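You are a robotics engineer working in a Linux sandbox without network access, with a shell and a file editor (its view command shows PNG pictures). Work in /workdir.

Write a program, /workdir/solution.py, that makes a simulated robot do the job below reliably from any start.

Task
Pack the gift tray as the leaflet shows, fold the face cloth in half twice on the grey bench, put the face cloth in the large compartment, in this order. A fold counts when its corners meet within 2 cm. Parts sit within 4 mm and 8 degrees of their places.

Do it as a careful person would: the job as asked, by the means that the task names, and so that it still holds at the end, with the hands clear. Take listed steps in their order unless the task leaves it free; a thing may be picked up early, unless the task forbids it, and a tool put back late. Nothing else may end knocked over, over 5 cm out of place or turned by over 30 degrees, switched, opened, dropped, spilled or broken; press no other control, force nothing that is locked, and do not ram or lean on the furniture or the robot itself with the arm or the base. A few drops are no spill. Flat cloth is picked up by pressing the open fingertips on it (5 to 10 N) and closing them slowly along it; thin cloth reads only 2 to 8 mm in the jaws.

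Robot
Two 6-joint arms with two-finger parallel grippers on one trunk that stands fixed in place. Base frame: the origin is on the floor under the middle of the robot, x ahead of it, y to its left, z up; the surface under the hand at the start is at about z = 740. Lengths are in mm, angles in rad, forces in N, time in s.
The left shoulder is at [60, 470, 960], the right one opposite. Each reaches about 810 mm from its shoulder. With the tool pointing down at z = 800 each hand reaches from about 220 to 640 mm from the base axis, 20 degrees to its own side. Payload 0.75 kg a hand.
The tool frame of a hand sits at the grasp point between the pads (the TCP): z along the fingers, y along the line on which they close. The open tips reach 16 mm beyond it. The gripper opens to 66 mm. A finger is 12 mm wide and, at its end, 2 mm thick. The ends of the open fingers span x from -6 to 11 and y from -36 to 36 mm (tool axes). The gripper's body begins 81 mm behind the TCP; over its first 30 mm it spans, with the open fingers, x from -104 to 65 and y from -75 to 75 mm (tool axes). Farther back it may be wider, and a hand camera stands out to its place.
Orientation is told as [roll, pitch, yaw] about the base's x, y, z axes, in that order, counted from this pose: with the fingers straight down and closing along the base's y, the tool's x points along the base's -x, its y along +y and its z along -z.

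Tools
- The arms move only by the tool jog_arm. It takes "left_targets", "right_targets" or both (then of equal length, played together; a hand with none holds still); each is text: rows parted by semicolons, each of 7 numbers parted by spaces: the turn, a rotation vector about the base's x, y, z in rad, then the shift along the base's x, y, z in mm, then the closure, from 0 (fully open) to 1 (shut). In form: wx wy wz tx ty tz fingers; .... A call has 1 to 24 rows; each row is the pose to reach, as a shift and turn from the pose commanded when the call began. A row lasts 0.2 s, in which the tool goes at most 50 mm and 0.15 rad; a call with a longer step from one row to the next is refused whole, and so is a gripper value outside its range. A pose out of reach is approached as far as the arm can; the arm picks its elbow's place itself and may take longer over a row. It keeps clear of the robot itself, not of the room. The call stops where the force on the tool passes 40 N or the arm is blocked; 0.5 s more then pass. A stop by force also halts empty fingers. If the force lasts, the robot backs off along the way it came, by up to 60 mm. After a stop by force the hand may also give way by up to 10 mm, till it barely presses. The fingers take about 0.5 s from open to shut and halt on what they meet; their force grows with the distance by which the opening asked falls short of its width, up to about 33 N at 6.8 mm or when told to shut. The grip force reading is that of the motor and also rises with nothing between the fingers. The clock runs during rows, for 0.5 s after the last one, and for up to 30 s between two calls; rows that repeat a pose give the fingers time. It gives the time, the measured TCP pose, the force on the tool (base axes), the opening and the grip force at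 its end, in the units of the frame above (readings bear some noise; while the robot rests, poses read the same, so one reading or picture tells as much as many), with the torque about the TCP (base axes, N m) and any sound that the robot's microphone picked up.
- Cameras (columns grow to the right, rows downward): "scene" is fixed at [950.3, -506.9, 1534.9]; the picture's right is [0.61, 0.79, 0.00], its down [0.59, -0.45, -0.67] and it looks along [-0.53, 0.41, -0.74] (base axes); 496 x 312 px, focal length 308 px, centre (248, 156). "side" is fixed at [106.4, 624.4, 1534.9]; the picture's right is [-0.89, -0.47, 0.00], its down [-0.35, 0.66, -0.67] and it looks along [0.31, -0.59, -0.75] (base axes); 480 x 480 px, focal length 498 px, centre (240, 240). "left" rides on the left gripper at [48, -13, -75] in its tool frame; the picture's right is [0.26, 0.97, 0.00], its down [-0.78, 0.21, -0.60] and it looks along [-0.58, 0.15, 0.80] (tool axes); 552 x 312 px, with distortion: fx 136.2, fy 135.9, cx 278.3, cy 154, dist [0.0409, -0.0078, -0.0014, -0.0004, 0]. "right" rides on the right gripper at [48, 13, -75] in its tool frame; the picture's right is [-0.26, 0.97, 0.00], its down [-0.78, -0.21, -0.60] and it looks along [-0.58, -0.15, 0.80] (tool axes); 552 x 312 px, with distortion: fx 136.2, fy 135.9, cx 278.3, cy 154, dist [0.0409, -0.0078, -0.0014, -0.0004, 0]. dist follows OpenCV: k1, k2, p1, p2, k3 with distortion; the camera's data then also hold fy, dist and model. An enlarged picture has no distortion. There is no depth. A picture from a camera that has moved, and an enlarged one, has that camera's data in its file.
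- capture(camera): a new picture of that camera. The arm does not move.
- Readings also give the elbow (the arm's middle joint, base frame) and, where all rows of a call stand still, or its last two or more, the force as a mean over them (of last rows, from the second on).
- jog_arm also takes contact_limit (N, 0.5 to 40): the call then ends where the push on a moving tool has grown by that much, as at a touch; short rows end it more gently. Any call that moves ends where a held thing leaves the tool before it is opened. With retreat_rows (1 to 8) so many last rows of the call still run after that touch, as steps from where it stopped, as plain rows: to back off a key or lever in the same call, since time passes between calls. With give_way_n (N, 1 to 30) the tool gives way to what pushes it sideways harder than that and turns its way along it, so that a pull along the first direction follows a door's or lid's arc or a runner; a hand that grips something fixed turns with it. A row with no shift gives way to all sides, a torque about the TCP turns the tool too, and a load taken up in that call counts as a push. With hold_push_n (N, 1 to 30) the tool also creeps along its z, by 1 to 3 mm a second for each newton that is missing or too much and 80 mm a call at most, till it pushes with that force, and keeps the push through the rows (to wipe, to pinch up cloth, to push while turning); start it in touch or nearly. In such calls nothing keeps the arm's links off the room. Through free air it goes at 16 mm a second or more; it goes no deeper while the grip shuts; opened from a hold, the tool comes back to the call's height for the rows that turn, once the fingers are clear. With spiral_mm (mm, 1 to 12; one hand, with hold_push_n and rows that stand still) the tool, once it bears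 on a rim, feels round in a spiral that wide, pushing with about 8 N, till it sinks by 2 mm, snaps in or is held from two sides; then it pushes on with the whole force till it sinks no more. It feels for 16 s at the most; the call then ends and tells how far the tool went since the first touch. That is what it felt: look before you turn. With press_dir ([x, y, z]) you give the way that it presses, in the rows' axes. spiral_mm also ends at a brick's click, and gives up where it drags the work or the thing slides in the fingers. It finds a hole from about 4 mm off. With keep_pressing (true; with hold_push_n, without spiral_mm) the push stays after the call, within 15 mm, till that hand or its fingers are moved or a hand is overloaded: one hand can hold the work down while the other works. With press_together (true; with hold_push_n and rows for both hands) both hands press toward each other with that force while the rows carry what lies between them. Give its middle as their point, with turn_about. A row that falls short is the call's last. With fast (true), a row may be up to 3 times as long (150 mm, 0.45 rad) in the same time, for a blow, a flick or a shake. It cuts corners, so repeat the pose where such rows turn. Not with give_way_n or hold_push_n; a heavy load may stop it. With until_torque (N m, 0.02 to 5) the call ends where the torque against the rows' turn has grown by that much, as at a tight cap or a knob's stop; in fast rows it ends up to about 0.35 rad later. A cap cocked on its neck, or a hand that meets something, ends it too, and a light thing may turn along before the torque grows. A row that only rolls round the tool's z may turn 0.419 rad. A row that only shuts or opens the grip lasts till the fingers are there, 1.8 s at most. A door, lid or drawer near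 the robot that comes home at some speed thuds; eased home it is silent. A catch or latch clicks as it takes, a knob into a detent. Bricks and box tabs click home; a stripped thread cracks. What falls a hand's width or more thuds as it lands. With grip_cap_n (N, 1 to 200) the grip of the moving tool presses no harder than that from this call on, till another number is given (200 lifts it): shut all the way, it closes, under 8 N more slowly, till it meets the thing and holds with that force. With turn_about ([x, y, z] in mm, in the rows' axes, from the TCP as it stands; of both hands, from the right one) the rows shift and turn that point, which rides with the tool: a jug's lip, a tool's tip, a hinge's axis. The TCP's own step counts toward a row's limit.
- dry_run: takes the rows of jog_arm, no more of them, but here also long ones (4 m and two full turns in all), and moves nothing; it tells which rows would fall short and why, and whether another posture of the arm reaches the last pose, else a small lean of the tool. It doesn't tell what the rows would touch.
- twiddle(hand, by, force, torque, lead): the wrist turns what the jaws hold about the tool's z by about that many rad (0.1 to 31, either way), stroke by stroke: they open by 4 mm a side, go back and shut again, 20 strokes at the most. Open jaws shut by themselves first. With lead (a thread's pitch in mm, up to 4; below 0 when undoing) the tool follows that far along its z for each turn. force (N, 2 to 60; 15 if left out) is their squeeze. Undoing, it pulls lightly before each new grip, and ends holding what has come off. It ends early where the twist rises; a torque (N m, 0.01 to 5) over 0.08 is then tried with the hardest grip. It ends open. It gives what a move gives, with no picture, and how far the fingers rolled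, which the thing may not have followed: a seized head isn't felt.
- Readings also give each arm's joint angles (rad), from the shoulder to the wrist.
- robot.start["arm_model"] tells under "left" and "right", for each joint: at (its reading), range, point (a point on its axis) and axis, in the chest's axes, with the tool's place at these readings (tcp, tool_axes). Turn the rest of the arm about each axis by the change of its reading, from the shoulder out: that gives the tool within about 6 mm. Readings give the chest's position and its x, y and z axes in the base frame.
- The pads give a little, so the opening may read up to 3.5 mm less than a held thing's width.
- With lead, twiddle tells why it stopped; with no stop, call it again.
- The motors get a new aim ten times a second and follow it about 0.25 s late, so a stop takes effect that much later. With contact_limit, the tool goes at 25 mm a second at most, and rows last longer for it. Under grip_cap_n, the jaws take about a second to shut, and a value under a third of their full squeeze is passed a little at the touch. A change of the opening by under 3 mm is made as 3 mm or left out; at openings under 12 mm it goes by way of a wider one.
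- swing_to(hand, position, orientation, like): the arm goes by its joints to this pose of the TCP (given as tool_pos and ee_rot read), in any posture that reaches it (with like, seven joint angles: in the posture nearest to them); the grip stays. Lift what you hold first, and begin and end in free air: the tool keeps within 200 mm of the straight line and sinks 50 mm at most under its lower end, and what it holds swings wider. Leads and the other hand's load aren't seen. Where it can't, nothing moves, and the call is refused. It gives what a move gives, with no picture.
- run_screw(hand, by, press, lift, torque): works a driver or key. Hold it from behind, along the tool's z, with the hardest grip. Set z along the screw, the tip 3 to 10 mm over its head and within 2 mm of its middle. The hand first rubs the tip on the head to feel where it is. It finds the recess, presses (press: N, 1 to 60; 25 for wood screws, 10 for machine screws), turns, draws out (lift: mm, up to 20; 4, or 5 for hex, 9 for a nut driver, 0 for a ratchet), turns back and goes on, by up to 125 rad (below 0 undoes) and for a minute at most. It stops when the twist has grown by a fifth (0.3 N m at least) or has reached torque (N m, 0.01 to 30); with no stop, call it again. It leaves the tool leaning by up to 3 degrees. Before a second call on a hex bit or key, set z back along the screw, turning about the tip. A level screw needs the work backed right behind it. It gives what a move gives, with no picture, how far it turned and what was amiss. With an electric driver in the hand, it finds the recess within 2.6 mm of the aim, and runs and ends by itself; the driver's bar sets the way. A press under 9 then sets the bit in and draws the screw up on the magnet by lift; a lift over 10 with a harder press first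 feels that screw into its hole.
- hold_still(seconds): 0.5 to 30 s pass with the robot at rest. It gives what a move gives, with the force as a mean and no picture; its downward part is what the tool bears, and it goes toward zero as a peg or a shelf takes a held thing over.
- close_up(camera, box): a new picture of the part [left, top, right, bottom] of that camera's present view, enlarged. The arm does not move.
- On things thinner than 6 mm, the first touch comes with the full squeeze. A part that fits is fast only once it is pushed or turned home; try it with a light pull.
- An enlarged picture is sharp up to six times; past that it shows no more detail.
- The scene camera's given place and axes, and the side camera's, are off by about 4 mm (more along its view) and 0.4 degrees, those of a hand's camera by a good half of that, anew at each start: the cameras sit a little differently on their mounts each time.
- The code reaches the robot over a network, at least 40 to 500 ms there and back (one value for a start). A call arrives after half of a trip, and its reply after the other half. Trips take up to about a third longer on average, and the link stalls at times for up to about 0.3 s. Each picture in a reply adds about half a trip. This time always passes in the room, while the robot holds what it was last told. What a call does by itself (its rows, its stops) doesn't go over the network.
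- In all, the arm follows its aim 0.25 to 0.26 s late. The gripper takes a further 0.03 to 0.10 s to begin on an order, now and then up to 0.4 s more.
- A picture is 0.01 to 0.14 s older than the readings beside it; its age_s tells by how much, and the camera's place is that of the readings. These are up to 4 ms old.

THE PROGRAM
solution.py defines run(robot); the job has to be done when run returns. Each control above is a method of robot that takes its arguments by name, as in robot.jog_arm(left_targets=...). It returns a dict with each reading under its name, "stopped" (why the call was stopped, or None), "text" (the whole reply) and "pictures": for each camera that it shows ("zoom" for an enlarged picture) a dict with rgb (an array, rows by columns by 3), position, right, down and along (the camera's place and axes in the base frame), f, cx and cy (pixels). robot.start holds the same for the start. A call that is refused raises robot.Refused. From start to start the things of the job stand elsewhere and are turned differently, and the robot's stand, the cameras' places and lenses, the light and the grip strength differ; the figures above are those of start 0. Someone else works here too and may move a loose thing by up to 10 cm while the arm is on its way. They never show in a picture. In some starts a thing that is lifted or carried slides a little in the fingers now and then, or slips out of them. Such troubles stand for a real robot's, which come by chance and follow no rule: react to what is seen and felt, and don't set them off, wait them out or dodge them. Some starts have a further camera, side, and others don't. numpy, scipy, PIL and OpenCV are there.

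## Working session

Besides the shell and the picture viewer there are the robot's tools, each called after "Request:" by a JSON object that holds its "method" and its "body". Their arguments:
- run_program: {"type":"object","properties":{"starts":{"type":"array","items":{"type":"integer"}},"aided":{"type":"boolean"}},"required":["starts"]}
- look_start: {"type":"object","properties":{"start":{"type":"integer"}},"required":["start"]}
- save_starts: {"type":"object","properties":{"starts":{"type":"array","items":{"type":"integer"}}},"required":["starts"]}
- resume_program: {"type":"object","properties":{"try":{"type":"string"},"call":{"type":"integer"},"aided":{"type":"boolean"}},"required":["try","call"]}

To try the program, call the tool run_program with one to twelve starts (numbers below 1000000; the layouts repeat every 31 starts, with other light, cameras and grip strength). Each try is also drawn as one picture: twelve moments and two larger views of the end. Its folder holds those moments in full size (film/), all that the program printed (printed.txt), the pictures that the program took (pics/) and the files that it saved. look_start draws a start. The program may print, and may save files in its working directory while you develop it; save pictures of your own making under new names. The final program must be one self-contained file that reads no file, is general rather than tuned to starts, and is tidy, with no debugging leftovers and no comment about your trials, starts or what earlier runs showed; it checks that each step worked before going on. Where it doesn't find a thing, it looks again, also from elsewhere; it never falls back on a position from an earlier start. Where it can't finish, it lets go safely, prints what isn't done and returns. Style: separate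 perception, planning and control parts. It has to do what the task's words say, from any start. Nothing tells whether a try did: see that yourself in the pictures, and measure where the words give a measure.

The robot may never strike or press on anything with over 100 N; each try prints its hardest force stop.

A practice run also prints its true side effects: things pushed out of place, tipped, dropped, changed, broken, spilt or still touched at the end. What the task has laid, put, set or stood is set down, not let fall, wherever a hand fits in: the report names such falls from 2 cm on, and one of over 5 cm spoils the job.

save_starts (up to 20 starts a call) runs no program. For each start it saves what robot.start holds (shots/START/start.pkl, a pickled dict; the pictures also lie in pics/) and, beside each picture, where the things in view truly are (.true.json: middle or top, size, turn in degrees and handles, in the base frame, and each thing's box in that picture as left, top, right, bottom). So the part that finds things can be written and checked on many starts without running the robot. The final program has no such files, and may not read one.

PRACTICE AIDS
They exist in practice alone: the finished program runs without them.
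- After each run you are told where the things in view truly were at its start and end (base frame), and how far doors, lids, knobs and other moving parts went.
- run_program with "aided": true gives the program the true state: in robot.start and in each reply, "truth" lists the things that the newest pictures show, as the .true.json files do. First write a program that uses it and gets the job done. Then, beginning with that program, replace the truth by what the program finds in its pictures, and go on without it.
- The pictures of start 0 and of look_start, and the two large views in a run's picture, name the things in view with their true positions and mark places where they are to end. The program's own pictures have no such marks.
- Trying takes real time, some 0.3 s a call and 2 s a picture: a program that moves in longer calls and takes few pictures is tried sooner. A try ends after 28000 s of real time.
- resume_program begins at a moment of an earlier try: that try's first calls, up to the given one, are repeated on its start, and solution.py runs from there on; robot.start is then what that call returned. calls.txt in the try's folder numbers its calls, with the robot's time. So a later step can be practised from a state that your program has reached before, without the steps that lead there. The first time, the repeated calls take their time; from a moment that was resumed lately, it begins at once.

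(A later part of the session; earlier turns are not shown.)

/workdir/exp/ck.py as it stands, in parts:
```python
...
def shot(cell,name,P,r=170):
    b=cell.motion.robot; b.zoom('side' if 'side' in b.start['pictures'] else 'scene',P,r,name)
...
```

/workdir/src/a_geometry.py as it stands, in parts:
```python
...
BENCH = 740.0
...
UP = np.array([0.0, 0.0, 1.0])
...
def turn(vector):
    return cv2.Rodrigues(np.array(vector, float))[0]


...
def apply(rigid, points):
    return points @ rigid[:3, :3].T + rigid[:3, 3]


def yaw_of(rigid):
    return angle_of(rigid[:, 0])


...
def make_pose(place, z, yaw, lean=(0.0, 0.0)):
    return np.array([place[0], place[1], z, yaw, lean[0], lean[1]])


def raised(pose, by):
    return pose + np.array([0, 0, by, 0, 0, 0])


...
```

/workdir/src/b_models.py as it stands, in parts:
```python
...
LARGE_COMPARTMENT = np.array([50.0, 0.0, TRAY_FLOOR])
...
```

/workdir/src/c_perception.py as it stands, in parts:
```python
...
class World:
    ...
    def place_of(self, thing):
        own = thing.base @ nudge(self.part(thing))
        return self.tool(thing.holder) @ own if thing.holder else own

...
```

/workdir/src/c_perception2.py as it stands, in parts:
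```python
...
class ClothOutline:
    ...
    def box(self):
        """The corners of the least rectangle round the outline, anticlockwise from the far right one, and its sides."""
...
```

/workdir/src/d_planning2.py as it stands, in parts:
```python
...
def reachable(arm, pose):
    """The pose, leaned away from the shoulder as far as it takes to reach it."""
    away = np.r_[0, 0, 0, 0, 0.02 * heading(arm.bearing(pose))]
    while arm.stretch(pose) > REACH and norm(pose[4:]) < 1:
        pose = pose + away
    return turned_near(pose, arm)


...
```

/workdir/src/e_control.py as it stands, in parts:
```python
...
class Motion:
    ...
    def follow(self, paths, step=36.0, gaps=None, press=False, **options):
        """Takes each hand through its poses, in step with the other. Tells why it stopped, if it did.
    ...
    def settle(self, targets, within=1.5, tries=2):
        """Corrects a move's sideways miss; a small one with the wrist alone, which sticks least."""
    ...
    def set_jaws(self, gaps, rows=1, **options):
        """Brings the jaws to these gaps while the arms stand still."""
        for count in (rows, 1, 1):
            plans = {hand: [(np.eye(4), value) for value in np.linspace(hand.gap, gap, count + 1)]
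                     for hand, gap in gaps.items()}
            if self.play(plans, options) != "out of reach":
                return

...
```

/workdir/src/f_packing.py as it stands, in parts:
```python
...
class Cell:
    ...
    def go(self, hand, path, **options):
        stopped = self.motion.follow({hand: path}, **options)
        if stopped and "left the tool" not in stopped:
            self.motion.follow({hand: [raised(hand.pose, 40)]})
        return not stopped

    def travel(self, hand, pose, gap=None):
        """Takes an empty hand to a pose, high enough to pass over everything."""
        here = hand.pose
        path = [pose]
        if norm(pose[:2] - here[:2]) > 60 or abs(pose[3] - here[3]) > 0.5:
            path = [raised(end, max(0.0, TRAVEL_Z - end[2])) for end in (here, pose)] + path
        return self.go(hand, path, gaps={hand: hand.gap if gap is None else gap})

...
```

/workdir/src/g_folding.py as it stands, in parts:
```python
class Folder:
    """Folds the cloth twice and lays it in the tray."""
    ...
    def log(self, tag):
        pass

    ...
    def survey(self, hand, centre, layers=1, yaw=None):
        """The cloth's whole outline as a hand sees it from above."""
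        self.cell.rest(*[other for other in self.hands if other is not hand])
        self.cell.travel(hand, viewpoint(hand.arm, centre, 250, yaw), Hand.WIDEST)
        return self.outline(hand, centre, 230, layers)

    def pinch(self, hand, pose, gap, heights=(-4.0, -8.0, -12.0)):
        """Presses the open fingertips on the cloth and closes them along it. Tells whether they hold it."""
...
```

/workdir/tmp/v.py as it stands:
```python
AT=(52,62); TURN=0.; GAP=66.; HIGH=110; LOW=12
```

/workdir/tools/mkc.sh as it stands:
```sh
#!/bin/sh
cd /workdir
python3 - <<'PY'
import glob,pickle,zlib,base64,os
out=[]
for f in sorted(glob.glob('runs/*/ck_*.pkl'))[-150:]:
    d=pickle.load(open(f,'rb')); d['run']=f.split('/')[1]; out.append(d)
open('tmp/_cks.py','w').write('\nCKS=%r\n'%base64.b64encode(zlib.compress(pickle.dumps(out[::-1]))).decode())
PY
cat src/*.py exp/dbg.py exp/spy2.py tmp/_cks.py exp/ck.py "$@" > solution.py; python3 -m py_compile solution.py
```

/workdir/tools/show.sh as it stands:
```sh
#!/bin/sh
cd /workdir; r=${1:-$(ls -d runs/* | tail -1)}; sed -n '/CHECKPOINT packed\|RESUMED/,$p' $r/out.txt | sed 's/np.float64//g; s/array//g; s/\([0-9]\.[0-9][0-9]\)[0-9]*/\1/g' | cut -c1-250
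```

```bash
cd /workdir && cat src/e_control.py src/f_packing.py
```

```text
# ========================================================================= control

class Hand:
    """One arm's readings, and what is known of its commands."""

    FRICTION = np.array([4.0, 14.0, 7.5, 5.0, 6.0, 4.0]) / 1000
    SAG = np.array([0.0, 0.0, -22.0, 0.0, 11.0, 0.0]) / 1000
    WIDEST = 66.0

    def __init__(self, name, world, start):
        self.name, self.world, self.arm = name, world, world.arms[name]
        self.lead, self.pressing = np.zeros(6), None
        self.read(start)
        self.gap = self.opening if self.opening < self.WIDEST - 1 else self.WIDEST

    def read(self, reply):
        self.world.arm_moved(self.name, np.array(reply[self.name + "_joint angles"])[Arm.JOINTS])
        self.opening = self.world.openings[self.name] = reply[self.name + "_opening"]

    @property
    def tool(self):
        return self.world.tool(self.name)

    @property
    def pose(self):
        tool = self.tool
        return pose_of(tool, self.arm.bearing(tool[:3, 3]))

    def command(self):
        """The frame that the motors are thought to aim at."""
        if self.pressing is not None:
            return self.pressing
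        return self.arm.tool_at(self.world.joints[self.name] + self.SAG + self.lead)

    def commands_for(self, poses):
        """Frames to command so that the tool passes these poses in spite of the joints' friction."""
        offsets = self.world.joint_offsets(self.name)
        joints = resting = self.world.joints[self.name]
        for pose in poses:
            joints = self.arm.joints_for(tool_frame(pose), joints + offsets) - offsets
            moving = abs(joints - resting) > 0.0012
            self.lead = np.where(moving, np.sign(joints - resting) * self.FRICTION, self.lead)
            resting = np.where(moving, joints, resting)
            yield self.arm.tool_at(resting + self.SAG + self.lead)


class Motion:
    """Moves the hands along paths of poses."""

    def __init__(self, robot, world):
        self.robot = robot
        self.hands = {name: Hand(name, world, robot.start) for name in HANDS}

    def call(self, tool, **arguments):
        reply = getattr(self.robot, tool)(**arguments)
        for hand in self.hands.values():
            hand.read(reply)
        return reply

    def follow(self, paths, step=36.0, gaps=None, press=False, **options):
        """Takes each hand through its poses, in step with the other. Tells why it stopped, if it did.

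        With press, the last pose lies beyond something on which the hand is to bear.
        """
        corners = {hand: np.array([hand.pose, *path]) for hand, path in paths.items()}
        legs = np.max([np.maximum(norm(np.diff(c[:, :3], axis=0)), 290 * norm(np.diff(c[:, 3:], axis=0)))
                       for c in corners.values()], axis=0)
        times = np.concatenate([k + np.linspace(0, 1, max(1, int(np.ceil(leg / step))) + 1)[1:]
                                for k, leg in enumerate(legs)])
        plans = {}
        for hand, poses in corners.items():
            dense = np.array([np.interp(times, np.arange(len(poses)), column) for column in poses.T]).T
            frames = [hand.command(), *hand.commands_for(dense)]
            gap = (gaps or {}).get(hand, hand.gap)
            plans[hand] = list(zip(frames, np.linspace(hand.gap, gap, len(frames))))
            hand.pressing = frames[-1] if press else None
        return self.play(self.refined(plans), options)

    @staticmethod
    def refined(plans):
        """The plans with rows put in where a step would be too long."""
        result = {hand: plan[:1] for hand, plan in plans.items()}
        for k in range(1, len(next(iter(plans.values())))):
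            steps = {hand: row_between(plan[k - 1][0], plan[k][0]) for hand, plan in plans.items()}
            count = int(max(max(norm(s[:3]) / 0.145, norm(s[3:]) / 48) for s in steps.values())) + 1
            for hand, step in steps.items():
                before = plans[hand][k - 1][0]
                result[hand] += [(frame(before[:3, 3] + step[3:] * share, turn(step[:3] * share) @ before[:3, :3]),
                                  plans[hand][k][1]) for share in np.arange(1, count + 1) / count]
        return result

    def play(self, plans, options):
        rows = len(next(iter(plans.values()))) - 1
        for part in np.array_split(np.arange(1, rows + 1), (rows + 23) // 24):
            targets = {}
            for hand, plan in plans.items():
                targets[hand.name + "_targets"] = ";".join(
                    " ".join("%.4f" % value for value in
                             [*row_between(plan[part[0] - 1][0], plan[k][0]), 1 - plan[k][1] / Hand.WIDEST])
                    for k in part)
                hand.gap = plan[part[-1]][1]
            reply = self.call("jog_arm", **targets, **options)
            stopped = reply["stopped"] or ("out of reach" if "out of reach" in reply["text"] else None)
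            if stopped:
                for hand in plans:
                    hand.lead, hand.pressing = np.zeros(6), None
                return stopped
        return None

    def settle(self, targets, within=1.5, tries=2):
        """Corrects a move's sideways miss; a small one with the wrist alone, which sticks least."""
        for _ in range(tries):
            paths = {}
            for hand, pose in targets.items():
                miss = pose - hand.pose
                if max(norm(miss[:2]), 80 * abs(miss[3])) > within:
                    paths[hand] = [swung(hand.pose, pose) if norm(miss[:2]) < 7 else pose]
            if not paths or self.follow(paths):
                return

    def sink(self, hand, depth, within=1.5, down=-UP, **options):
        """Lowers the hand by a depth. Tells why it stopped, if it did."""
        start, way = hand.pose, np.r_[down, 0, 0, 0]
        stopped = self.follow({hand: [start + depth * way]}, step=7, **options)
        short = depth - (hand.pose - start) @ way
        if not stopped and short > within:
            stopped = self.follow({hand: [start + (depth - 0.35 * short) * way]}, **options)
        return stopped

    def set_jaws(self, gaps, rows=1, **options):
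        """Brings the jaws to these gaps while the arms stand still."""
        for count in (rows, 1, 1):
            plans = {hand: [(np.eye(4), value) for value in np.linspace(hand.gap, gap, count + 1)]
                     for hand, gap in gaps.items()}
            if self.play(plans, options) != "out of reach":
                return

    def wait(self, seconds):
        self.call("hold_still", seconds=seconds)


def row_between(first, second):
    return np.r_[turn_vector(second[:3, :3] @ first[:3, :3].T), second[:3, 3] - first[:3, 3]]


# ========================================================================= the job

class Cell:
    """The robot with its picture of the world, and the skills that both parts of the job use."""

    def __init__(self, robot):
        self.world = World(robot.start)
        self.eyes = Eyes(robot, self.world)
        self.motion = Motion(robot, self.world)
        self.left, self.right = (self.motion.hands[name] for name in HANDS)
        self.tray = Thing(TRAY)

    @property
    def front(self):
        """The least x at which the bench is known to bear."""
        return self.world.outline_points(self.tray)[:, 0].min() - 10

    @property
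    def far(self):
        return self.world.outline_points(self.tray)[:, 0].max()

    def go(self, hand, path, **options):
        stopped = self.motion.follow({hand: path}, **options)
        if stopped and "left the tool" not in stopped:
            self.motion.follow({hand: [raised(hand.pose, 40)]})
        return not stopped

    def travel(self, hand, pose, gap=None):
        """Takes an empty hand to a pose, high enough to pass over everything."""
        here = hand.pose
        path = [pose]
        if norm(pose[:2] - here[:2]) > 60 or abs(pose[3] - here[3]) > 0.5:
            path = [raised(end, max(0.0, TRAVEL_Z - end[2])) for end in (here, pose)] + path
        return self.go(hand, path, gaps={hand: hand.gap if gap is None else gap})

    def rest(self, *hands):
        for hand in hands:
            if norm(hand.pose[:3] - RESTING[hand.name][:3]) > 30 or norm(hand.pose[3:] - RESTING[hand.name][3:]) > 0.15:
                self.travel(hand, RESTING[hand.name])

    def calibrate_cameras(self):
        """Finds how each hand's camera sits on its mount from where the fingertips show."""
        for hand in (self.left, self.right):
            tips = apply(hand.tool, np.vstack(finger_pieces(hand.opening)))
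            self.world.update(self.eyes.look(hand.name, tips), [Thing(FINGERS)], 4.5)

    def search(self, things, others=()):
        """Finds the things on the bench, looking from more places until all are clearly seen."""
        found = {thing.shape: [] for thing in things}
        taken = [self.world.place_of(other)[:2, 3] for other in others if other.base is not None]
        hands = (self.right, self.left) if TRAY in found else (self.left, self.right)
        stations = [(hand, lookouts(hand.name)[k]) for ks in ((0, 1), (2, 3)) for hand in hands for k in ks]
        for number, (hand, pose) in enumerate([*stations[:4], (None, None), *stations[4:]]):
            if hand:
                self.rest(self.left if hand is self.right else self.right)
                self.travel(hand, pose, Hand.WIDEST)
            view = self.eyes.look(hand.name if hand else "scene")
            for shape, best in found.items():
                for sighting in sightings(view, self.world.camera(view), shape, *WORK_AREA):
                    if shape is TRAY or not (self.in_tray(sighting[1]) or any(norm(sighting[1] - p) < 40 for p in taken)):
                        best.append(sighting)
            chosen = choose_sightings(things, found)
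            if number % 2 and all(thing in chosen and chosen[thing][0] > CLEAR_SCORE[thing.shape] for thing in things):
                break
        for thing, (_, place, yaw) in chosen.items():
            self.world.lay(thing, place, yaw, 30)
        missing = [thing.shape.name for thing in things if thing not in chosen]
        if missing:
            raise Trouble("not found: " + ", ".join(missing))

    def in_tray(self, place, margin=10):
        local = apply(inverse(self.world.place_of(self.tray)), np.array([*place, BENCH]))
        return bool((abs(local[:2]) < TRAY.size[:2] / 2 + margin).all())

    def resight(self, hand, thing, radius, others=()):
        """Finds a thing anew near where it was, from where the hand is."""
        place = self.world.place_of(thing)[:3, 3]
        view = self.eyes.look(hand.name, place + ring(radius + thing.shape.size[0] / 2, 0))
        rivals = [self.world.place_of(other)[:2, 3] for other in [*others, *self.tray.contents]
                  if other.shape.colours == thing.shape.colours]
        found = sightings(view, self.world.camera(view), thing.shape, place[:2] - radius, place[:2] + radius)
        for score, spot, yaw in sorted(found, key=lambda s: norm(s[1] - place[:2]) / 400 - s[0]):
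            if any(norm(spot - rival) < 30 for rival in rivals):
                continue
            if (thing is self.tray or not self.in_tray(spot)) and self.world.update_at(view, thing, spot, yaw):
                return True
            if (thing is not self.tray and self.in_tray(spot, thing.shape.size[0] / 2) and self.in_tray(place[:2], 120)
                    and self.world.update_at(view, thing, spot, yaw, level=False)):
                return True
        return False

    def set_down(self, hand):
        """Lowers what a hand holds till it bears on something, and lets go."""
        self.motion.follow({hand: [raised(hand.pose, BENCH + 4 - hand.pose[2])]}, step=10, contact_limit=6)
        self.motion.set_jaws({hand: Hand.WIDEST}, rows=4)
        self.go(hand, [raised(hand.pose, 60)], step=20)

    def survey_tray(self):
        """Finds the tray, and learns the right arm's errors from two views of it."""
        for _ in range(3):
            self.search([self.tray])
            seen = 0
            for x, z, yaw in ((-40, 210, 0.0), (-60, 130, np.pi / 2)):
                tray = self.world.place_of(self.tray)
                place = apply(tray, np.array([x, 0, 0]))
                self.travel(self.right, turned_near(make_pose(place, BENCH + z, yaw_of(tray) + yaw), self.right.arm))
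                seen += self.resight(self.right, self.tray, 70)
            if seen == 2:
                return
        raise Trouble("the tray was not found")


CLEAR_SCORE = {TRAY: 0.6, DISH: 0.6, RACK: 0.8, SOAP: 0.72, LIGHT: 0.86}


def choose_sightings(things, found):
    """Gives each thing its best sighting, no two at one place."""
    chosen = {}
    ranked = sorted(((shape, sighting) for shape, group in found.items() for sighting in group),
                    key=lambda entry: CLEAR_SCORE[entry[0]] - entry[1][0])
    for shape, sighting in ranked:
        waiting = [thing for thing in things if thing.shape is shape and thing not in chosen]
        if waiting and all(norm(sighting[1] - other[1]) > 45 for other in chosen.values()):
            chosen[waiting[0]] = sighting
    return chosen


class Packer:
    """Puts the five parts in the tray."""

    def __init__(self, cell):
        self.cell, self.world, self.eyes, self.motion = cell, cell.world, cell.eyes, cell.motion
        self.parts = [Thing(shape) for shape in (DISH, RACK, SOAP, LIGHT, LIGHT)]
        self.packed = cell.tray.contents
        self.clutter = self.tall = np.zeros((0, 3))

    def goal(self, part):
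        """Where the leaflet has the part. Stacked parts share out the play of the one beneath them."""
        index = self.parts.index(part)
        y, z = ((0, TRAY_FLOOR), (0, 7.0), (0, 30.0), (-WELLS_Y, TRAY_FLOOR), (WELLS_Y, TRAY_FLOOR))[index]
        place = np.array([WELLS_X, y])
        if part.shape in (RACK, SOAP):
            place = (place + self.packed[self.parts[index - 1]][:2, 3]) / 2
        return self.world.place_of(self.cell.tray) @ level_frame(*place, z, np.pi / 2)

    def others(self, part):
        return [other for other in self.parts if other is not part and other not in self.packed]

    def run(self):
        self.cell.search(self.parts)
        for part in self.parts:
            if not any(self.pack(part) for _ in range(7)):
                raise Trouble("the %s is not in its place" % part.shape.name)

    def pack(self, part):
        """One attempt to bring the part from where it is to its place."""
        cell = self.cell
        if not self.holds(cell.right, part):
            if not cell.in_tray(self.world.place_of(part)[:2, 3]):
                self.map_bench(part)
            costs = {hand: self.grasp(hand, part)[1] for hand in (cell.left, cell.right)}
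            if costs[cell.right] > max(0.45, costs[cell.left]):
                cell.rest(cell.right)
                if not (self.take(cell.left, part) and self.relay(part)):
                    return self.recover(cell.left, part)
            cell.rest(cell.left)
            if not self.take(cell.right, part):
                return self.recover(cell.right, part)
        if not self.insert(part):
            return not self.holds(cell.right, part) and self.recover(cell.right, part)
        return self.in_place(part) if self.inspect(part) else self.recover(cell.right, part)

    def recover(self, hand, part):
        """Looks for a part that is not where it was thought to be. Tells whether it happens to sit in its place."""
        print("LOST", part.shape.name, hand.pose, hand.opening)
        cell, last = self.cell, self.world.place_of(part)
        if self.holds(hand, part):
            cell.set_down(hand)
        self.world.lay(part, last[:2, 3], yaw_of(last), 30)
        self.motion.set_jaws({hand: Hand.WIDEST})
        cell.go(hand, [raised(hand.pose, 40)])
        for turned in (0, np.pi / 2):
            cell.travel(hand, viewpoint(hand.arm, last[:2, 3], 180, hand.arm.bearing(last[:2, 3]) + turned))
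            if cell.resight(hand, part, 130, self.others(part)):
                near = norm(self.world.place_of(part)[:2, 3] - self.goal(part)[:2, 3]) < 8
                return near and hand is cell.right and self.inspect(part) and self.in_place(part)
        cell.search([part], self.others(part))
        return False

    def cramped(self, part):
        place = self.world.place_of(part)
        return self.cell.in_tray(place[:2, 3]) or tilt_of(place) > 0.08

    def grasp(self, hand, part):
        """The pose in which the hand takes the part, its strain and the gap to come with."""
        shape, place = part.shape, self.world.place_of(part)
        gap = min(shape.size[1] + (10 if self.cramped(part) else 18), Hand.WIDEST)
        if not self.cramped(part):
            return *grasp_pose(hand.arm, shape, place, self.cell.far, hand.pose), gap
        rims = [apply(spot, rim(*other.shape.size)) for other, spot in self.packed.items()]
        obstacles = apply(self.world.place_of(self.cell.tray), np.vstack([TRAY_WALLS, *rims]))
        return *cramped_grasp(hand.arm, shape, place, gap, obstacles), gap

    def map_bench(self, part):
        """Notes what lies between the arms, and what is too tall to carry things over."""
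        self.cell.rest(self.cell.left, self.cell.right)
        views = [self.eyes.look(name) for name in HANDS]
        plan = Plan((WORK_AREA[0][0], -330), (640, 330), 6.0)
        cloth = plan.places[covered_bench(self.world, views, plan, ["purple"])]
        clutter = plan.places[covered_bench(self.world, views, plan, ["purple", "pink", "teal", "brown"])]
        own = self.world.place_of(part)[:2, 3]
        clutter = np.vstack([clutter[norm(clutter - own) > norm(part.shape.size[:2]) / 2 + 8], cloth])
        self.clutter = np.c_[clutter, np.full(len(clutter), BENCH)]
        self.tall = np.c_[cloth, np.full(len(cloth), BENCH + 58)][::3]

    def line_up(self, hand, target, measure, within):
        """Brings the hand to a pose that each new picture tells more exactly, coming from above."""
        for attempt in range(7):
            pose = target()
            miss = pose - hand.pose
            print("  line", miss)
            far_off = norm(miss[:2]) > 6.5 or not -5 < miss[2] < 3.5 or norm(miss[4:]) > 0.06
            if attempt and not far_off and max(norm(miss[:2]), 80 * abs(miss[3])) < within * (1 + attempt / 5):
                break
            if norm(miss[:2]) > 45:
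                self.cell.travel(hand, raised(pose, 45))
            if far_off and not self.cell.go(hand, [raised(pose, 16), pose], step=12):
                return False
            self.motion.settle({hand: pose}, within * 0.8)
            if not measure():
                return False
        return True

    def take(self, hand, part):
        """Grips the part, having looked at it from high and from close above."""
        shape, world, cell = part.shape, self.world, self.cell
        clearance = shape.size[2] - GRIP_HEIGHT[shape] + 14

        def grasp(above=0.0):
            pose, cost, _ = self.grasp(hand, part)
            if np.isinf(cost):
                raise Trouble("the %s is out of reach" % shape.name)
            return pose + np.r_[above * world.place_of(part)[:3, 2], 0, 0, 0]

        def measure():
            view = self.eyes.look(hand.name, world.outline_points(part))
            return world.update(view, [part], 6) or cell.resight(hand, part, 60, self.others(part))

        cell.travel(hand, drawn_back(grasp(), 115), Hand.WIDEST)
        if not ((self.cramped(part) and measure()) or cell.resight(hand, part, 110, self.others(part))):
            return False
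        if not self.line_up(hand, lambda: grasp(clearance), measure, 1.6):
            return False
        pose, down = grasp(), -world.place_of(part)[:3, 2]
        self.motion.set_jaws({hand: self.grasp(hand, part)[2]})
        if self.motion.sink(hand, (pose - hand.pose)[:3] @ down, 2.5, down):
            return False
        print("  down", hand.name, shape.name, pose - hand.pose)
        self.motion.settle({hand: pose}, 2.0, 1)
        self.motion.set_jaws({hand: 0.0})
        print("  shut", pose - hand.pose, hand.opening)
        self.note_held(hand, part)
        return self.holds(hand, part)

    def holds(self, hand, part):
        return part.holder == hand.name and abs(hand.opening - part.shape.size[1] + 1.5) < 5

    def note_held(self, hand, part):
        """Counts the part's place from the tool, whose jaws have centred it."""
        held = inverse(hand.tool) @ self.world.place_of(part)
        across = np.array([0.0, 1.0, 0.0])
        upright = unit(held[:3, 2] * [1, 0, 1])
        held = frame(held[:3, 3] * [1, 0, 1], np.array([np.cross(across, upright), across, upright]).T)
        self.world.put(part, held, [3.0, 0.8, 3.0, 0.02, 0.06, 0.015], hand.name)

    def let_go(self, hand, part):
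        place = self.world.place_of(part)
        self.motion.set_jaws({hand: min(part.shape.size[1] + 14, Hand.WIDEST)}, rows=3)
        self.world.lay(part, place[:2, 3], yaw_of(place), 3.0)
        self.cell.go(hand, [raised(hand.pose, 30), drawn_back(raised(hand.pose, 30), 40)], step=20)

    def held(self, hand, part):
        return inverse(hand.tool) @ self.world.place_of(part)

    def check_hold(self, hand, part, over_tray=False):
        """Measures how the part sits in the fingers, and where the hand is over the tray."""
        if not self.holds(hand, part):
            return False
        world, tray = self.world, self.cell.tray
        points = world.outline_points(part)
        if over_tray:
            points = np.vstack([points, points.mean(axis=0) + ring(85, -10)])
        view = self.eyes.look(hand.name, points)
        for doubt in (1.0, 5.0, 12.0):
            world.put(part, self.held(hand, part), [1.5 * doubt, 0.6, 1.2 * doubt, 0.015, 0.025 * doubt, 0.012], hand.name)
            if world.update(view, [part], 4 + doubt):
                break
        else:
            print("  hold not seen")
            world.put(part, self.held(hand, part), [1.5, 0.6, 1.2, 0.015, 0.025, 0.012], hand.name)
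        if over_tray and not world.update(view, [part, tray], 6, least=0.35):
            print("  tray not seen")
            here = hand.pose
            self.cell.go(hand, [raised(here, 45)], step=15)
            found = self.cell.resight(hand, tray, 120)
            print("  resight", found)
        return self.holds(hand, part)

    def carry(self, hand, part, end):
        """Lifts the part and carries it low to above the end pose."""
        start = hand.pose
        lift = start[2] - self.world.place_of(part)[2, 3]
        tray = self.world.place_of(self.cell.tray)
        stack = [apply(tray @ place, other.shape.body) for other, place in self.packed.items() if other.shape is SOAP]
        path = carry_path(start, end, lift, np.vstack([self.tall, *stack]), part.shape.size[0] / 2 + 12, self.cell.front)
        return self.cell.go(hand, path, step=30)

    def relay(self, part):
        """Sets the part that the left hand holds down where the right hand can take it."""
        cell, hand = self.cell, self.cell.left
        if not (cell.go(hand, [raised(hand.pose, 20)], step=10) and self.check_hold(hand, part)):
            return False
        goal = relay_goal(hand.arm, cell.right.arm, part.shape, self.held(hand, part), self.clutter, cell.front)
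        if not (self.carry(hand, part, placing_pose(hand.arm, self.held(hand, part), goal, (0, np.pi)))
                and self.check_hold(hand, part)):
            return False
        pose = placing_pose(hand.arm, self.held(hand, part), goal, (0, np.pi))
        if not cell.go(hand, [raised(pose, 14)], step=12) or self.motion.sink(hand, hand.pose[2] - pose[2], 3.5):
            return False
        print("relay", goal[:3, 3], pose - hand.pose)
        self.let_go(hand, part)
        return cell.resight(hand, part, 40, self.others(part))

    def insert(self, part):
        """Lowers the part that the right hand holds into its place."""
        cell, hand = self.cell, self.cell.right
        depth = SEAT_DEPTH[part.shape]

        def target(above=0.0):
            return raised(placing_pose(hand.arm, self.held(hand, part), self.goal(part), (0, np.pi)), above)

        def measure():
            return self.check_hold(hand, part, over_tray=True)

        if not (cell.go(hand, [raised(hand.pose, 20)], step=10) and self.check_hold(hand, part)
                and self.carry(hand, part, target()) and measure()):
            return False
        for attempt in range(3):
            if not self.line_up(hand, lambda: target(depth + 6), measure, 0.8):
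                return False
            pose = target(RELEASE_HEIGHT[part.shape])
            self.motion.sink(hand, hand.pose[2] - pose[2], 2.5)
            self.world.jostled(cell.tray)
            print("  in", pose - hand.pose)
            if hand.pose[2] - pose[2] < 3.0:
                break
            if attempt == 2:
                self.motion.set_jaws({hand: 0.0}, rows=4, hold_push_n=8, spiral_mm=5)
                print("  spiral", pose - hand.pose)
            elif not (cell.go(hand, [target(depth + 20)], step=12) and measure()):
                return False
        self.motion.settle({hand: pose}, 1.2, 1)
        print("  end", pose - hand.pose)
        self.let_go(hand, part)
        return True

    def inspect(self, part):
        """Measures a part that should be in its place. Tells whether it is seen there or thereabouts."""
        view = self.eyes.look("right", self.goal(part)[:3, 3] + ring(90, 0))
        for doubt in (1.0, 3.0):
            self.world.put(part, self.goal(part), doubt * np.array([3, 3, 2, 0.04, 0.04, 0.06]),
                           sunk=SEAT_DEPTH[part.shape])
            if self.world.update(view, [part, self.cell.tray], 4 * doubt, least=0.35):
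                return True
        return False

    def in_place(self, part):
        """Whether the part sits level in its place; if so, it counts as packed."""
        place = self.world.place_of(part)
        off = inverse(self.goal(part)) @ place
        highest = apply(off, part.shape.body * [1, 1, 0])[:, 2].max()
        print("seated", off[:3, 3], np.degrees(turn_vector(off[:3, :3])), highest)
        if norm(off[:2, 3]) > 3.0 or highest > (4.5 if part.shape is DISH else 6.0):
            return False
        if part.shape is not LIGHT and abs(yaw_of(off)) > 0.1:
            return False
        self.packed[part] = inverse(self.world.place_of(self.cell.tray)) @ place
        return True
```

```bash
cd /workdir && cat exp/dbg.py exp/spy2.py; tools/show.sh; ls runs/024*; cat tools/mont.py
```

```text
# ---- experiment helpers
import sys, time, pickle
from PIL import Image
np.set_printoptions(precision=2, suppress=True, linewidth=200)
D = np.radians
class Spy:
    """wraps robot: logs calls, keeps truth"""
    def __init__(s, robot):
        s.r = robot; s.start = robot.start; s.Refused = robot.Refused; s.n = 0; s.truth = robot.start.get('truth'); s.log = []; s.t = robot.start.get('t', 0); s.t0 = time.time(); s.last = robot.start
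    def __getattr__(s, name):
        def f(**k):
            r = getattr(s.r, name)(**k); s.n += 1
            if r.get('truth'): s.truth = r['truth']
            if 't' in r: s.t = r['t']
            if 'left_tool_pos' in r: s.last = r
            s.log.append((s.n, name, k, {a: b for a, b in r.items() if a != 'pictures'}))
            if r.get('stopped'): print('STOP', s.n, r['stopped'])
            for l in r.get('text','').split('\n'):
                if 'out of reach' in l or 'short' in l or 'sound' in l: print('NOTE', s.n, l[:200])
            return r
        return f
    def thing(s, name, k=0): return [x for x in s.truth if x['name'] == name][k]
    def zoom(s, cam, P, radius, name):
        c = s.start['pictures'][cam]
        d = np.array(P) - c['position']; z = d @ c['along']
        u = c['cx'] + c['f'] * (d @ c['right']) / z; v = c['cy'] + c['f'] * (d @ c['down']) / z; r = c['f'] * radius / z
        H, W = c['rgb'].shape[:2]
        p = s.close_up(camera=cam, box=[float(x) for x in (max(0, u - r), max(0, v - r), min(W, u + r), min(H, v + r))])['pictures']['zoom']
        Image.fromarray(p['rgb']).save('z%03d_%s.png' % (s.n, name))
    def done(s):
        pickle.dump(s.log, open('log.pkl', 'wb')); print('real %.0f sim %.0f' % (time.time() - s.t0, s.t)); sys.stdout.flush()
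class FakeWorld:
    def __init__(s, start, model):
        s.arms = {h: Arm(model[h], np.array([0, 0, 960.])) for h in HANDS}; s.joints = {}; s.openings = {}
    def joint_offsets(s, h): return np.zeros(6)
    def tool(s, h): return s.arms[h].tool_at(s.joints[h])
_look=Eyes.look
def _spy_look(self,camera,points=None,margin=12):
    v=_look(self,camera,points,margin); v.n=self.robot.n; v.truth=self.robot.truth; return v
Eyes.look=_spy_look
def _draw(w,view,ths,mean,k=2):
    im=cv2.resize((255*(view.rgb/255).clip(0,1)**.7).astype(np.uint8),None,fx=k,fy=k,interpolation=cv2.INTER_CUBIC)
    for P,u,n,o,*_ in w.edges(view,ths,mean,.5):
        for a,b in zip(u,o): cv2.circle(im,(int((a[0]*k+k/2-.5)*8),int((a[1]*k+k/2-.5)*8)),9,(0,255,0) if abs(b)<1 else (255,255,0) if abs(b)<1.5 else (255,0,0),-1,cv2.LINE_AA,3)
    return im
_fit=World.fit; _cnt=[0]; FITS=[]
def _spy_fit(self,view,things,reaches,guess=None):
    m,S,q=_fit(self,view,things,reaches,guess); c=m-self.belief.mean; _cnt[0]+=1
    txt=''
    for t in things:
        if t.shape is FINGERS or not view.truth: continue
        own=t.base@nudge(self.part(t,m)); P=self.arms[t.holder].tool_at(self.joints[t.holder]+self.joint_offsets(t.holder,m))@own if t.holder else own
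        cen=apply(P,np.array([0,0,t.shape.size[2]/2])); tr=[np.array(x['centre']) for x in view.truth if x['name']==t.shape.name]
        if tr: txt+=' err %s'%(cen-min(tr,key=lambda x:norm(x-cen))).round(1)
    print('   fit n%d %s %s q=%s surprise %.0f%s'%(view.n,view.camera,[t.shape.name[-5:] for t in things],np.round(q,2),c@np.linalg.solve(self.belief.spread,c),txt)); sys.stdout.flush()
    Image.fromarray(_draw(self,view,things,m)).save('f%03d_%03d.jpg'%(view.n,_cnt[0]),quality=88)
    FITS.append((view.n,view.camera,view.focal,view.centre,[(t.shape.name,T,t.holder) for t,T in zip(things,self.to_camera(view,things,m))],self.edges(view,things,m,1),q))
    return m,S,q
World.fit=_spy_fit
RESUMED 023_start14 twice 535.0 535.0
BOX [143.19 147.05]
TWICE    n4 t545 [[431, -93, 763], [432, -100, 743], [433, -106, 748], [435, -106, 753]] 0.27 777.0 SPREAD 14 | l [ 304.1  246.1 1039.6] o29.8 Fz1 | r [382.2 -39.9 981.2] o66.0 Fz-3
down     n8 t550 [[432, -90, 764], [434, -97, 743], [435, -103, 749], [436, -104, 755]] 0.26 775.0 SPREAD 15 | l [ 304.2  247.1 1039.7] o29.8 Fz1 | r [386.9 -44.8 751.9] o65.6 Fz12
pinched  n10 t555 [[424, -79, 763], [437, -78, 743], [437, -83, 749], [432, -93, 751]] 0.2 782.0 SPREAD 16 | l [ 303.6  247.7 1040. ] o29.8 Fz1 | r [388.5 -41.6 750.8] o17.2 Fz11
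up       n12 t558 [[427, -75, 853], [433, -67, 809], [436, -73, 818], [440, -78, 823]] 0.14 871.0 SPREAD 13 | l [ 303.6  247.7 1040. ] o29.8 Fz-1 | r [387.5 -39.9 841.9] o16.7 Fz-5
over     n14 t562 [[572, -348, 870], [575, -341, 825], [579, -346, 834], [583, -350, 839]] 0.13 889.0 SPREAD 12 | l [ 303.5  247.7 1040.3] o29.8 Fz-1 | r [ 532.1 -315.2  861.6] o16.3 Fz-1
low      n16 t564 [[572, -349, 789], [576, -348, 750], [581, -350, 758], [584, -354, 763]] 0.16 809.0 SPREAD 13 | l [ 303.5  247.7 1040.3] o29.8 Fz-0 | r [ 532.8 -317.3  779.3] o16.3 Fz4
laid     n17 t566 [[571, -350, 775], [575, -353, 752], [579, -356, 760], [579, -363, 764]] 0.16 796.0 SPREAD 15 | l [ 303.5  247.7 1040.3] o29.8 Fz-0 | r [ 533.8 -316.5  763.6] o16.0 Fz17
open     n19 t569 [[573, -365, 776], [581, -363, 752], [585, -366, 758], [585, -377, 759]] 0.19 792.0 SPREAD 17 | l [ 303.1  248.2 1041. ] o29.8 Fz0 | r [ 534.7 -319.6  758.1] o64.8 Fz10
END      n23 t573 [[581, -366, 766], [582, -365, 747], [586, -369, 752], [585, -381, 752]] 0.2 793.0 SPREAD 16 | l [ 303.1  248.2 1041. ] o29.8 Fz-1 | r [ 540.8 -317.4  995.2] o66.0 Fz-4
real 121 sim 573
calls.txt
film
film.png
fits.pkl
log.pkl
o004_right.jpg
o022_right.jpg
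out.txt
pics
printed.txt
solution.py
v004_right.pkl
v022_right.pkl
z011_pinch.png
z013_up.png
z015_over.png
z018_laid.png
z023_end.png
#!/usr/bin/env python3
"""mont.py cols height files... -> tmp/m.png"""
import sys, os
from PIL import Image, ImageDraw
cols, h = int(sys.argv[1]), int(sys.argv[2]); fs=sys.argv[3:]
ims=[]
for f in fs:
    i=Image.open(f).convert('RGB'); i=i.resize((int(i.width*h/i.height),h),Image.LANCZOS)
    d=ImageDraw.Draw(i); n=os.path.basename(f)[:-4]; d.rectangle([0,0,6*len(n)+4,11],fill=(0,0,0)); d.text((2,0),n,fill=(255,255,0)); ims.append(i)
rows=[ims[k:k+cols] for k in range(0,len(ims),cols)]
W=Image.new('RGB',(max(sum(i.width for i in r) for r in rows),h*len(rows)))
for k,r in enumerate(rows):
    x=0
    for i in r: W.paste(i,(x,k*h)); x+=i.width
W.save('/workdir/tmp/m.png')
```

```bash
cd /workdir && cat > exp/f2.py <<'EOF'
@staged
def run(cell,stage):
    f=Folder(cell); L,R=cell.left,cell.right; m=cell.motion
    o=f.survey(R,f.site-[68,68],4,0.); c,s=o.box(); print('BOX',s); f.log('TWICE')
    k=c[0]; P=k.at(*AT); mid=k.at(s[1]/2,s[0]/2); yaw=k.yaw-np.pi/2
    p=reachable(R.arm,make_pose(P,BENCH+50,yaw+TURN)); cell.travel(R,p,66); m.settle({R:p},2)
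    f.pinch(R,p,GAP,(0.,-4.,-8.)); shot(cell,'pinch',(*mid,760),120)
    tray=cell.world.place_of(cell.tray); off=turn(UP*(yaw_of(tray)-yaw))[:2,:2]@(P-mid); G=apply(tray,LARGE_COMPARTMENT)[:2]+off
    st=R.pose; W=np.array(WAY)
    def at(P,z,y): return reachable(R.arm,make_pose(P,BENCH+z,y+TURN))
    cell.go(R,[at(st[:2],HIGH,yaw)],step=12); f.log('up')
    cell.go(R,[at(G+W*PATH[0][0],HIGH,yaw_of(tray))],step=22); f.log('over'); shot(cell,'over',(*G,790),140); 
    cell.go(R,[at(G+W*a,b,yaw_of(tray)) for a,b in PATH],step=10); f.log('low'); shot(cell,'low',(*G,760),140)
    m.follow({R:[at(G,LOW,yaw_of(tray))]},step=8,press=True); f.log('laid')
    m.set_jaws({R:GAP},rows=8); f.log('open')
    cell.go(R,[raised(R.pose,50),at(G,200,0)],step=14); o=f.survey(R,G,4,0.); print(o.box()[1]); shot(cell,'end',(*G,760),140); f.log('END')
EOF
echo "AT=(52,62); TURN=0.; GAP=66.; HIGH=105; LOW=18; WAY=(0,1); PATH=[(62,85),(40,62),(10,42),(-8,32)]" > tmp/v.py; tools/mkc.sh exp/f2.py tmp/v.py
```

```text
(no output)
```

Request:
{"method": "resume_program", "body": {"try": "023_start14", "call": 417, "aided": true}}

```text
start 14: the program ran to its end; ended at 574 s after 23 calls; force stops 0; side effects: none; picture: runs/025_start14/film.png
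truly, at the start (base frame, mm): soap dish middle [422.0, 76.0, 749.0], turned -70.0 degrees; slatted rack middle [348.0, 407.0, 751.0], turned -141.0 degrees; guest soap middle [583.0, 315.0, 751.0], turned 39.0 degrees; tea light middle [414.0, 229.0, 752.0], turned -108.0 degrees; tea light middle [451.0, 541.0, 752.0], turned 50.0 degrees; face cloth middle [582.0, 5.0, 763.0], its own corners [[588.0, 81.0, 746.0], [537.0, -3.0, 743.0], [613.0, -132.0, 743.0], [651.0, 85.0, 744.0]], 31% lying open; grey bench top [682.0, -2.0, 740.0], turned -90.0 degrees; large compartment top [527.0, -302.0, 744.0], turned -90.0 degrees; gift tray middle [477.0, -302.0, 754.0], turned -90.0 degrees
truly, at the end (base frame, mm): soap dish middle [372.0, -302.0, 753.0], turned -90.0 degrees; slatted rack middle [374.0, -301.0, 759.0], turned 90.0 degrees; guest soap middle [373.0, -302.0, 782.0], turned -90.0 degrees; tea light middle [373.0, -382.0, 756.0], turned -140.0 degrees; tea light middle [374.0, -221.0, 756.0], turned -9.0 degrees; face cloth middle [519.0, -293.0, 762.0], its own corners [[582.0, -352.0, 762.0], [571.0, -301.0, 747.0], [582.0, -332.0, 747.0], [588.0, -360.0, 747.0]], 24% lying open; grey bench top [682.0, -2.0, 740.0], turned -90.0 degrees; large compartment top [517.0, -301.0, 744.0], turned -90.0 degrees; gift tray middle [467.0, -301.0, 754.0], turned -90.0 degrees
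```

```bash
cd /workdir && tools/show.sh; r=$(ls -d runs/* | tail -1); tools/mont.py 3 380 $r/z*.png $r/o*.jpg
```

```text
RESUMED 023_start14 twice 535.0 535.0
BOX [143.22 147.05]
TWICE    n4 t545 [[431, -93, 763], [432, -100, 743], [433, -106, 748], [435, -106, 753]] 0.27 777.0 SPREAD 14 | l [ 304.1  246.1 1039.6] o29.8 Fz1 | r [382.2 -39.9 981.2] o66.0 Fz-3
down     n9 t551 [[430, -91, 764], [433, -99, 743], [434, -104, 749], [435, -105, 755]] 0.26 775.0 SPREAD 15 | l [ 304.2  247.1 1039.7] o29.8 Fz0 | r [387.1 -43.6 752.4] o65.8 Fz11
pinched  n11 t556 [[421, -83, 764], [434, -83, 743], [433, -89, 748], [428, -98, 751]] 0.21 782.0 SPREAD 17 | l [ 303.6  247.7 1040. ] o29.8 Fz-0 | r [388.7 -42.2 752.4] o18.0 Fz12
up       n13 t558 [[424, -80, 848], [433, -68, 804], [436, -76, 812], [439, -83, 820]] 0.14 865.0 SPREAD 16 | l [ 303.6  247.7 1040. ] o29.8 Fz0 | r [388.2 -40.3 838.3] o17.2 Fz-6
over     n14 t562 [[569, -291, 863], [577, -278, 818], [580, -286, 827], [584, -292, 833]] 0.13 880.0 SPREAD 16 | l [ 303.5  247.7 1040.3] o29.8 Fz0 | r [ 532.3 -254.   855.5] o17.2 Fz-2
low      n16 t565 [[568, -363, 781], [576, -330, 747], [583, -346, 747], [584, -361, 749]] 0.2 801.0 SPREAD 34 | l [ 303.5  247.7 1040.3] o29.8 Fz-1 | r [ 532.9 -325.7  772.2] o16.8 Fz3
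laid     n18 t567 [[568, -357, 772], [570, -329, 747], [582, -337, 747], [583, -361, 747]] 0.2 793.0 SPREAD 35 | l [ 303.5  247.7 1040.3] o29.8 Fz0 | r [ 534.6 -318.9  762.3] o16.8 Fz8
open     n19 t569 [[580, -352, 764], [571, -302, 747], [582, -332, 747], [588, -360, 747]] 0.24 788.0 | l [ 303.1  248.2 1041. ] o29.8 Fz-1 | r [ 534.6 -316.5  761.3] o65.6 Fz5
[145.12 140.62]
END      n23 t574 [[582, -352, 762], [571, -301, 747], [582, -332, 747], [588, -360, 747]] 0.24 785.0 | l [ 303.1  248.2 1041. ] o29.8 Fz-0 | r [ 540.4 -317.1  995.8] o66.0 Fz-4
real 133 sim 574
```

View /workdir/tmp/m.png

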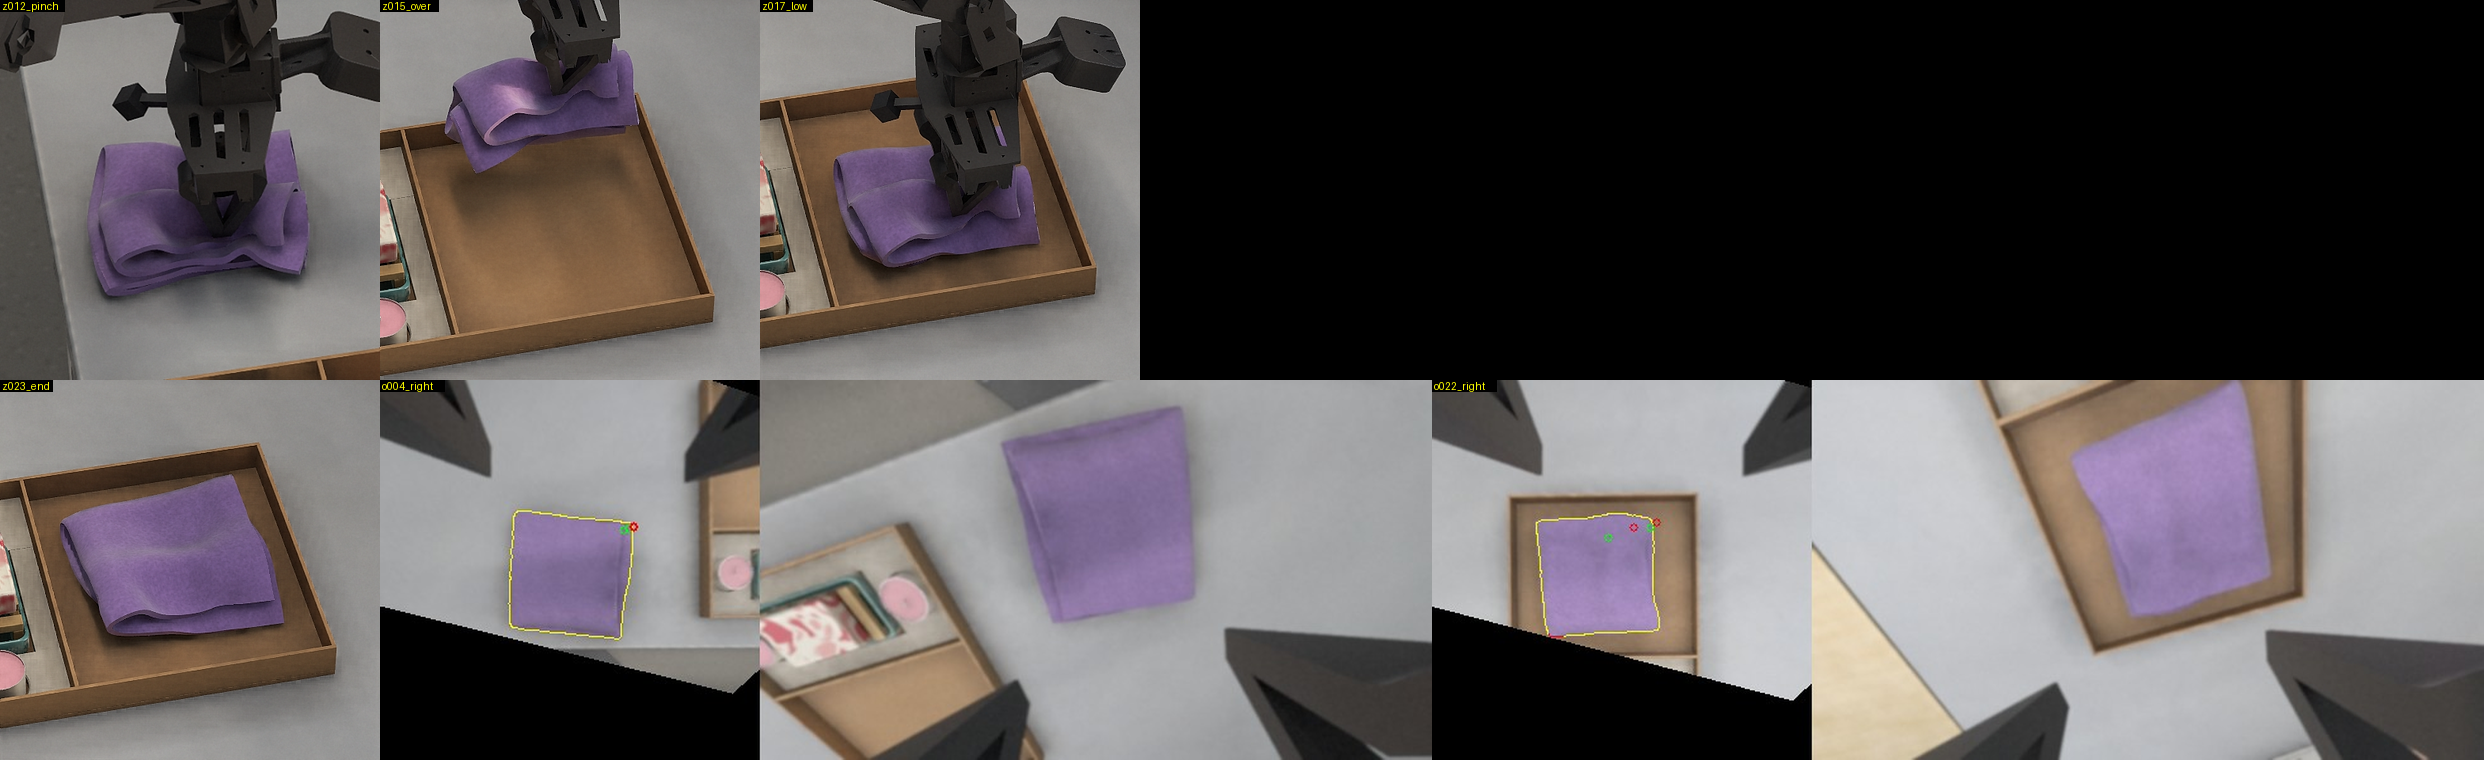

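```bash
cd /workdir && cat > exp/f2.py <<'EOF'
@staged
def run(cell,stage):
    f=Folder(cell); L,R=cell.left,cell.right; m=cell.motion
    o=f.survey(R,f.site-[68,68],4,0.); c,s=o.box(); print('BOX',s); f.log('TWICE')
    k=c[0]; P=k.at(*AT); mid=k.at(s[1]/2,s[0]/2); yaw=k.yaw-np.pi/2
    p=reachable(R.arm,make_pose(P,BENCH+50,yaw+TURN)); cell.travel(R,p,66); m.settle({R:p},2)
    f.pinch(R,p,GAP,(0.,-4.,-8.)); shot(cell,'pinch',(*mid,760),120)
    tray=cell.world.place_of(cell.tray); off=turn(UP*(yaw_of(tray)-yaw))[:2,:2]@(P-mid); G=apply(tray,LARGE_COMPARTMENT)[:2]+off
    st=R.pose; W=np.array(WAY)
    def at(P,z,y,lean=0): return reachable(R.arm,make_pose(P,BENCH+z,y+TURN,-lean*W))
    cell.go(R,[at(st[:2]+10*W,50,yaw,LEAN*.6),at(st[:2]+25*W,HIGH,yaw,LEAN)],step=12); f.log('up')
    cell.go(R,[at(G+W*PATH[0][0],HIGH,yaw_of(tray),LEAN)],step=22); f.log('over'); shot(cell,'over',(*G,790),140); 
    cell.go(R,[at(G+W*a,b,yaw_of(tray),l) for a,b,l in PATH],step=10); f.log('low'); shot(cell,'low',(*G,760),140)
    m.follow({R:[at(G+W*a,b,yaw_of(tray),l) for a,b,l in LOW]},step=8,press=True); f.log('laid')
    m.set_jaws({R:GAP},rows=8); f.log('open')
    cell.go(R,[raised(R.pose,50),at(G,200,0)],step=14); o=f.survey(R,G,4,0.); print(o.box()[1]); shot(cell,'end',(*G,760),140); f.log('END')
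EOF
echo "AT=(44,55); TURN=0.; GAP=66.; HIGH=120; LEAN=.55; LOW=[(0,26,.3),(6,16,.1)]; WAY=(0,1); PATH=[(72,95,.55),(50,68,.55),(20,48,.55),(-8,40,.55)]" > tmp/v.py; tools/mkc.sh exp/f2.py tmp/v.py
```

```text
(no output)
```

Request:
{"method": "resume_program", "body": {"try": "023_start14", "call": 417, "aided": true}}

```text
start 14: the program ran to its end; ended at 583 s after 22 calls; force stops 0; side effects: none; picture: runs/026_start14/film.png
truly, at the start (base frame, mm): soap dish middle [422.0, 76.0, 749.0], turned -70.0 degrees; slatted rack middle [348.0, 407.0, 751.0], turned -141.0 degrees; guest soap middle [583.0, 315.0, 751.0], turned 39.0 degrees; tea light middle [414.0, 229.0, 752.0], turned -108.0 degrees; tea light middle [451.0, 541.0, 752.0], turned 50.0 degrees; face cloth middle [582.0, 5.0, 763.0], its own corners [[588.0, 81.0, 746.0], [537.0, -3.0, 743.0], [613.0, -132.0, 743.0], [651.0, 85.0, 744.0]], 31% lying open; grey bench top [682.0, -2.0, 740.0], turned -90.0 degrees; large compartment top [527.0, -302.0, 744.0], turned -90.0 degrees; gift tray middle [477.0, -302.0, 754.0], turned -90.0 degrees
truly, at the end (base frame, mm): soap dish middle [372.0, -302.0, 753.0], turned -90.0 degrees; slatted rack middle [374.0, -301.0, 759.0], turned 90.0 degrees; guest soap middle [373.0, -301.0, 782.0], turned -90.0 degrees; tea light middle [373.0, -382.0, 756.0], turned -140.0 degrees; tea light middle [374.0, -221.0, 756.0], turned -9.0 degrees; face cloth middle [523.0, -314.0, 758.0], its own corners [[593.0, -354.0, 770.0], [585.0, -378.0, 747.0], [590.0, -377.0, 752.0], [592.0, -380.0, 758.0]], 26% lying open; grey bench top [682.0, -2.0, 740.0], turned -90.0 degrees; large compartment top [517.0, -301.0, 744.0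], turned -90.0 degrees; gift tray middle [467.0, -301.0, 754.0], turned -90.0 degrees
```

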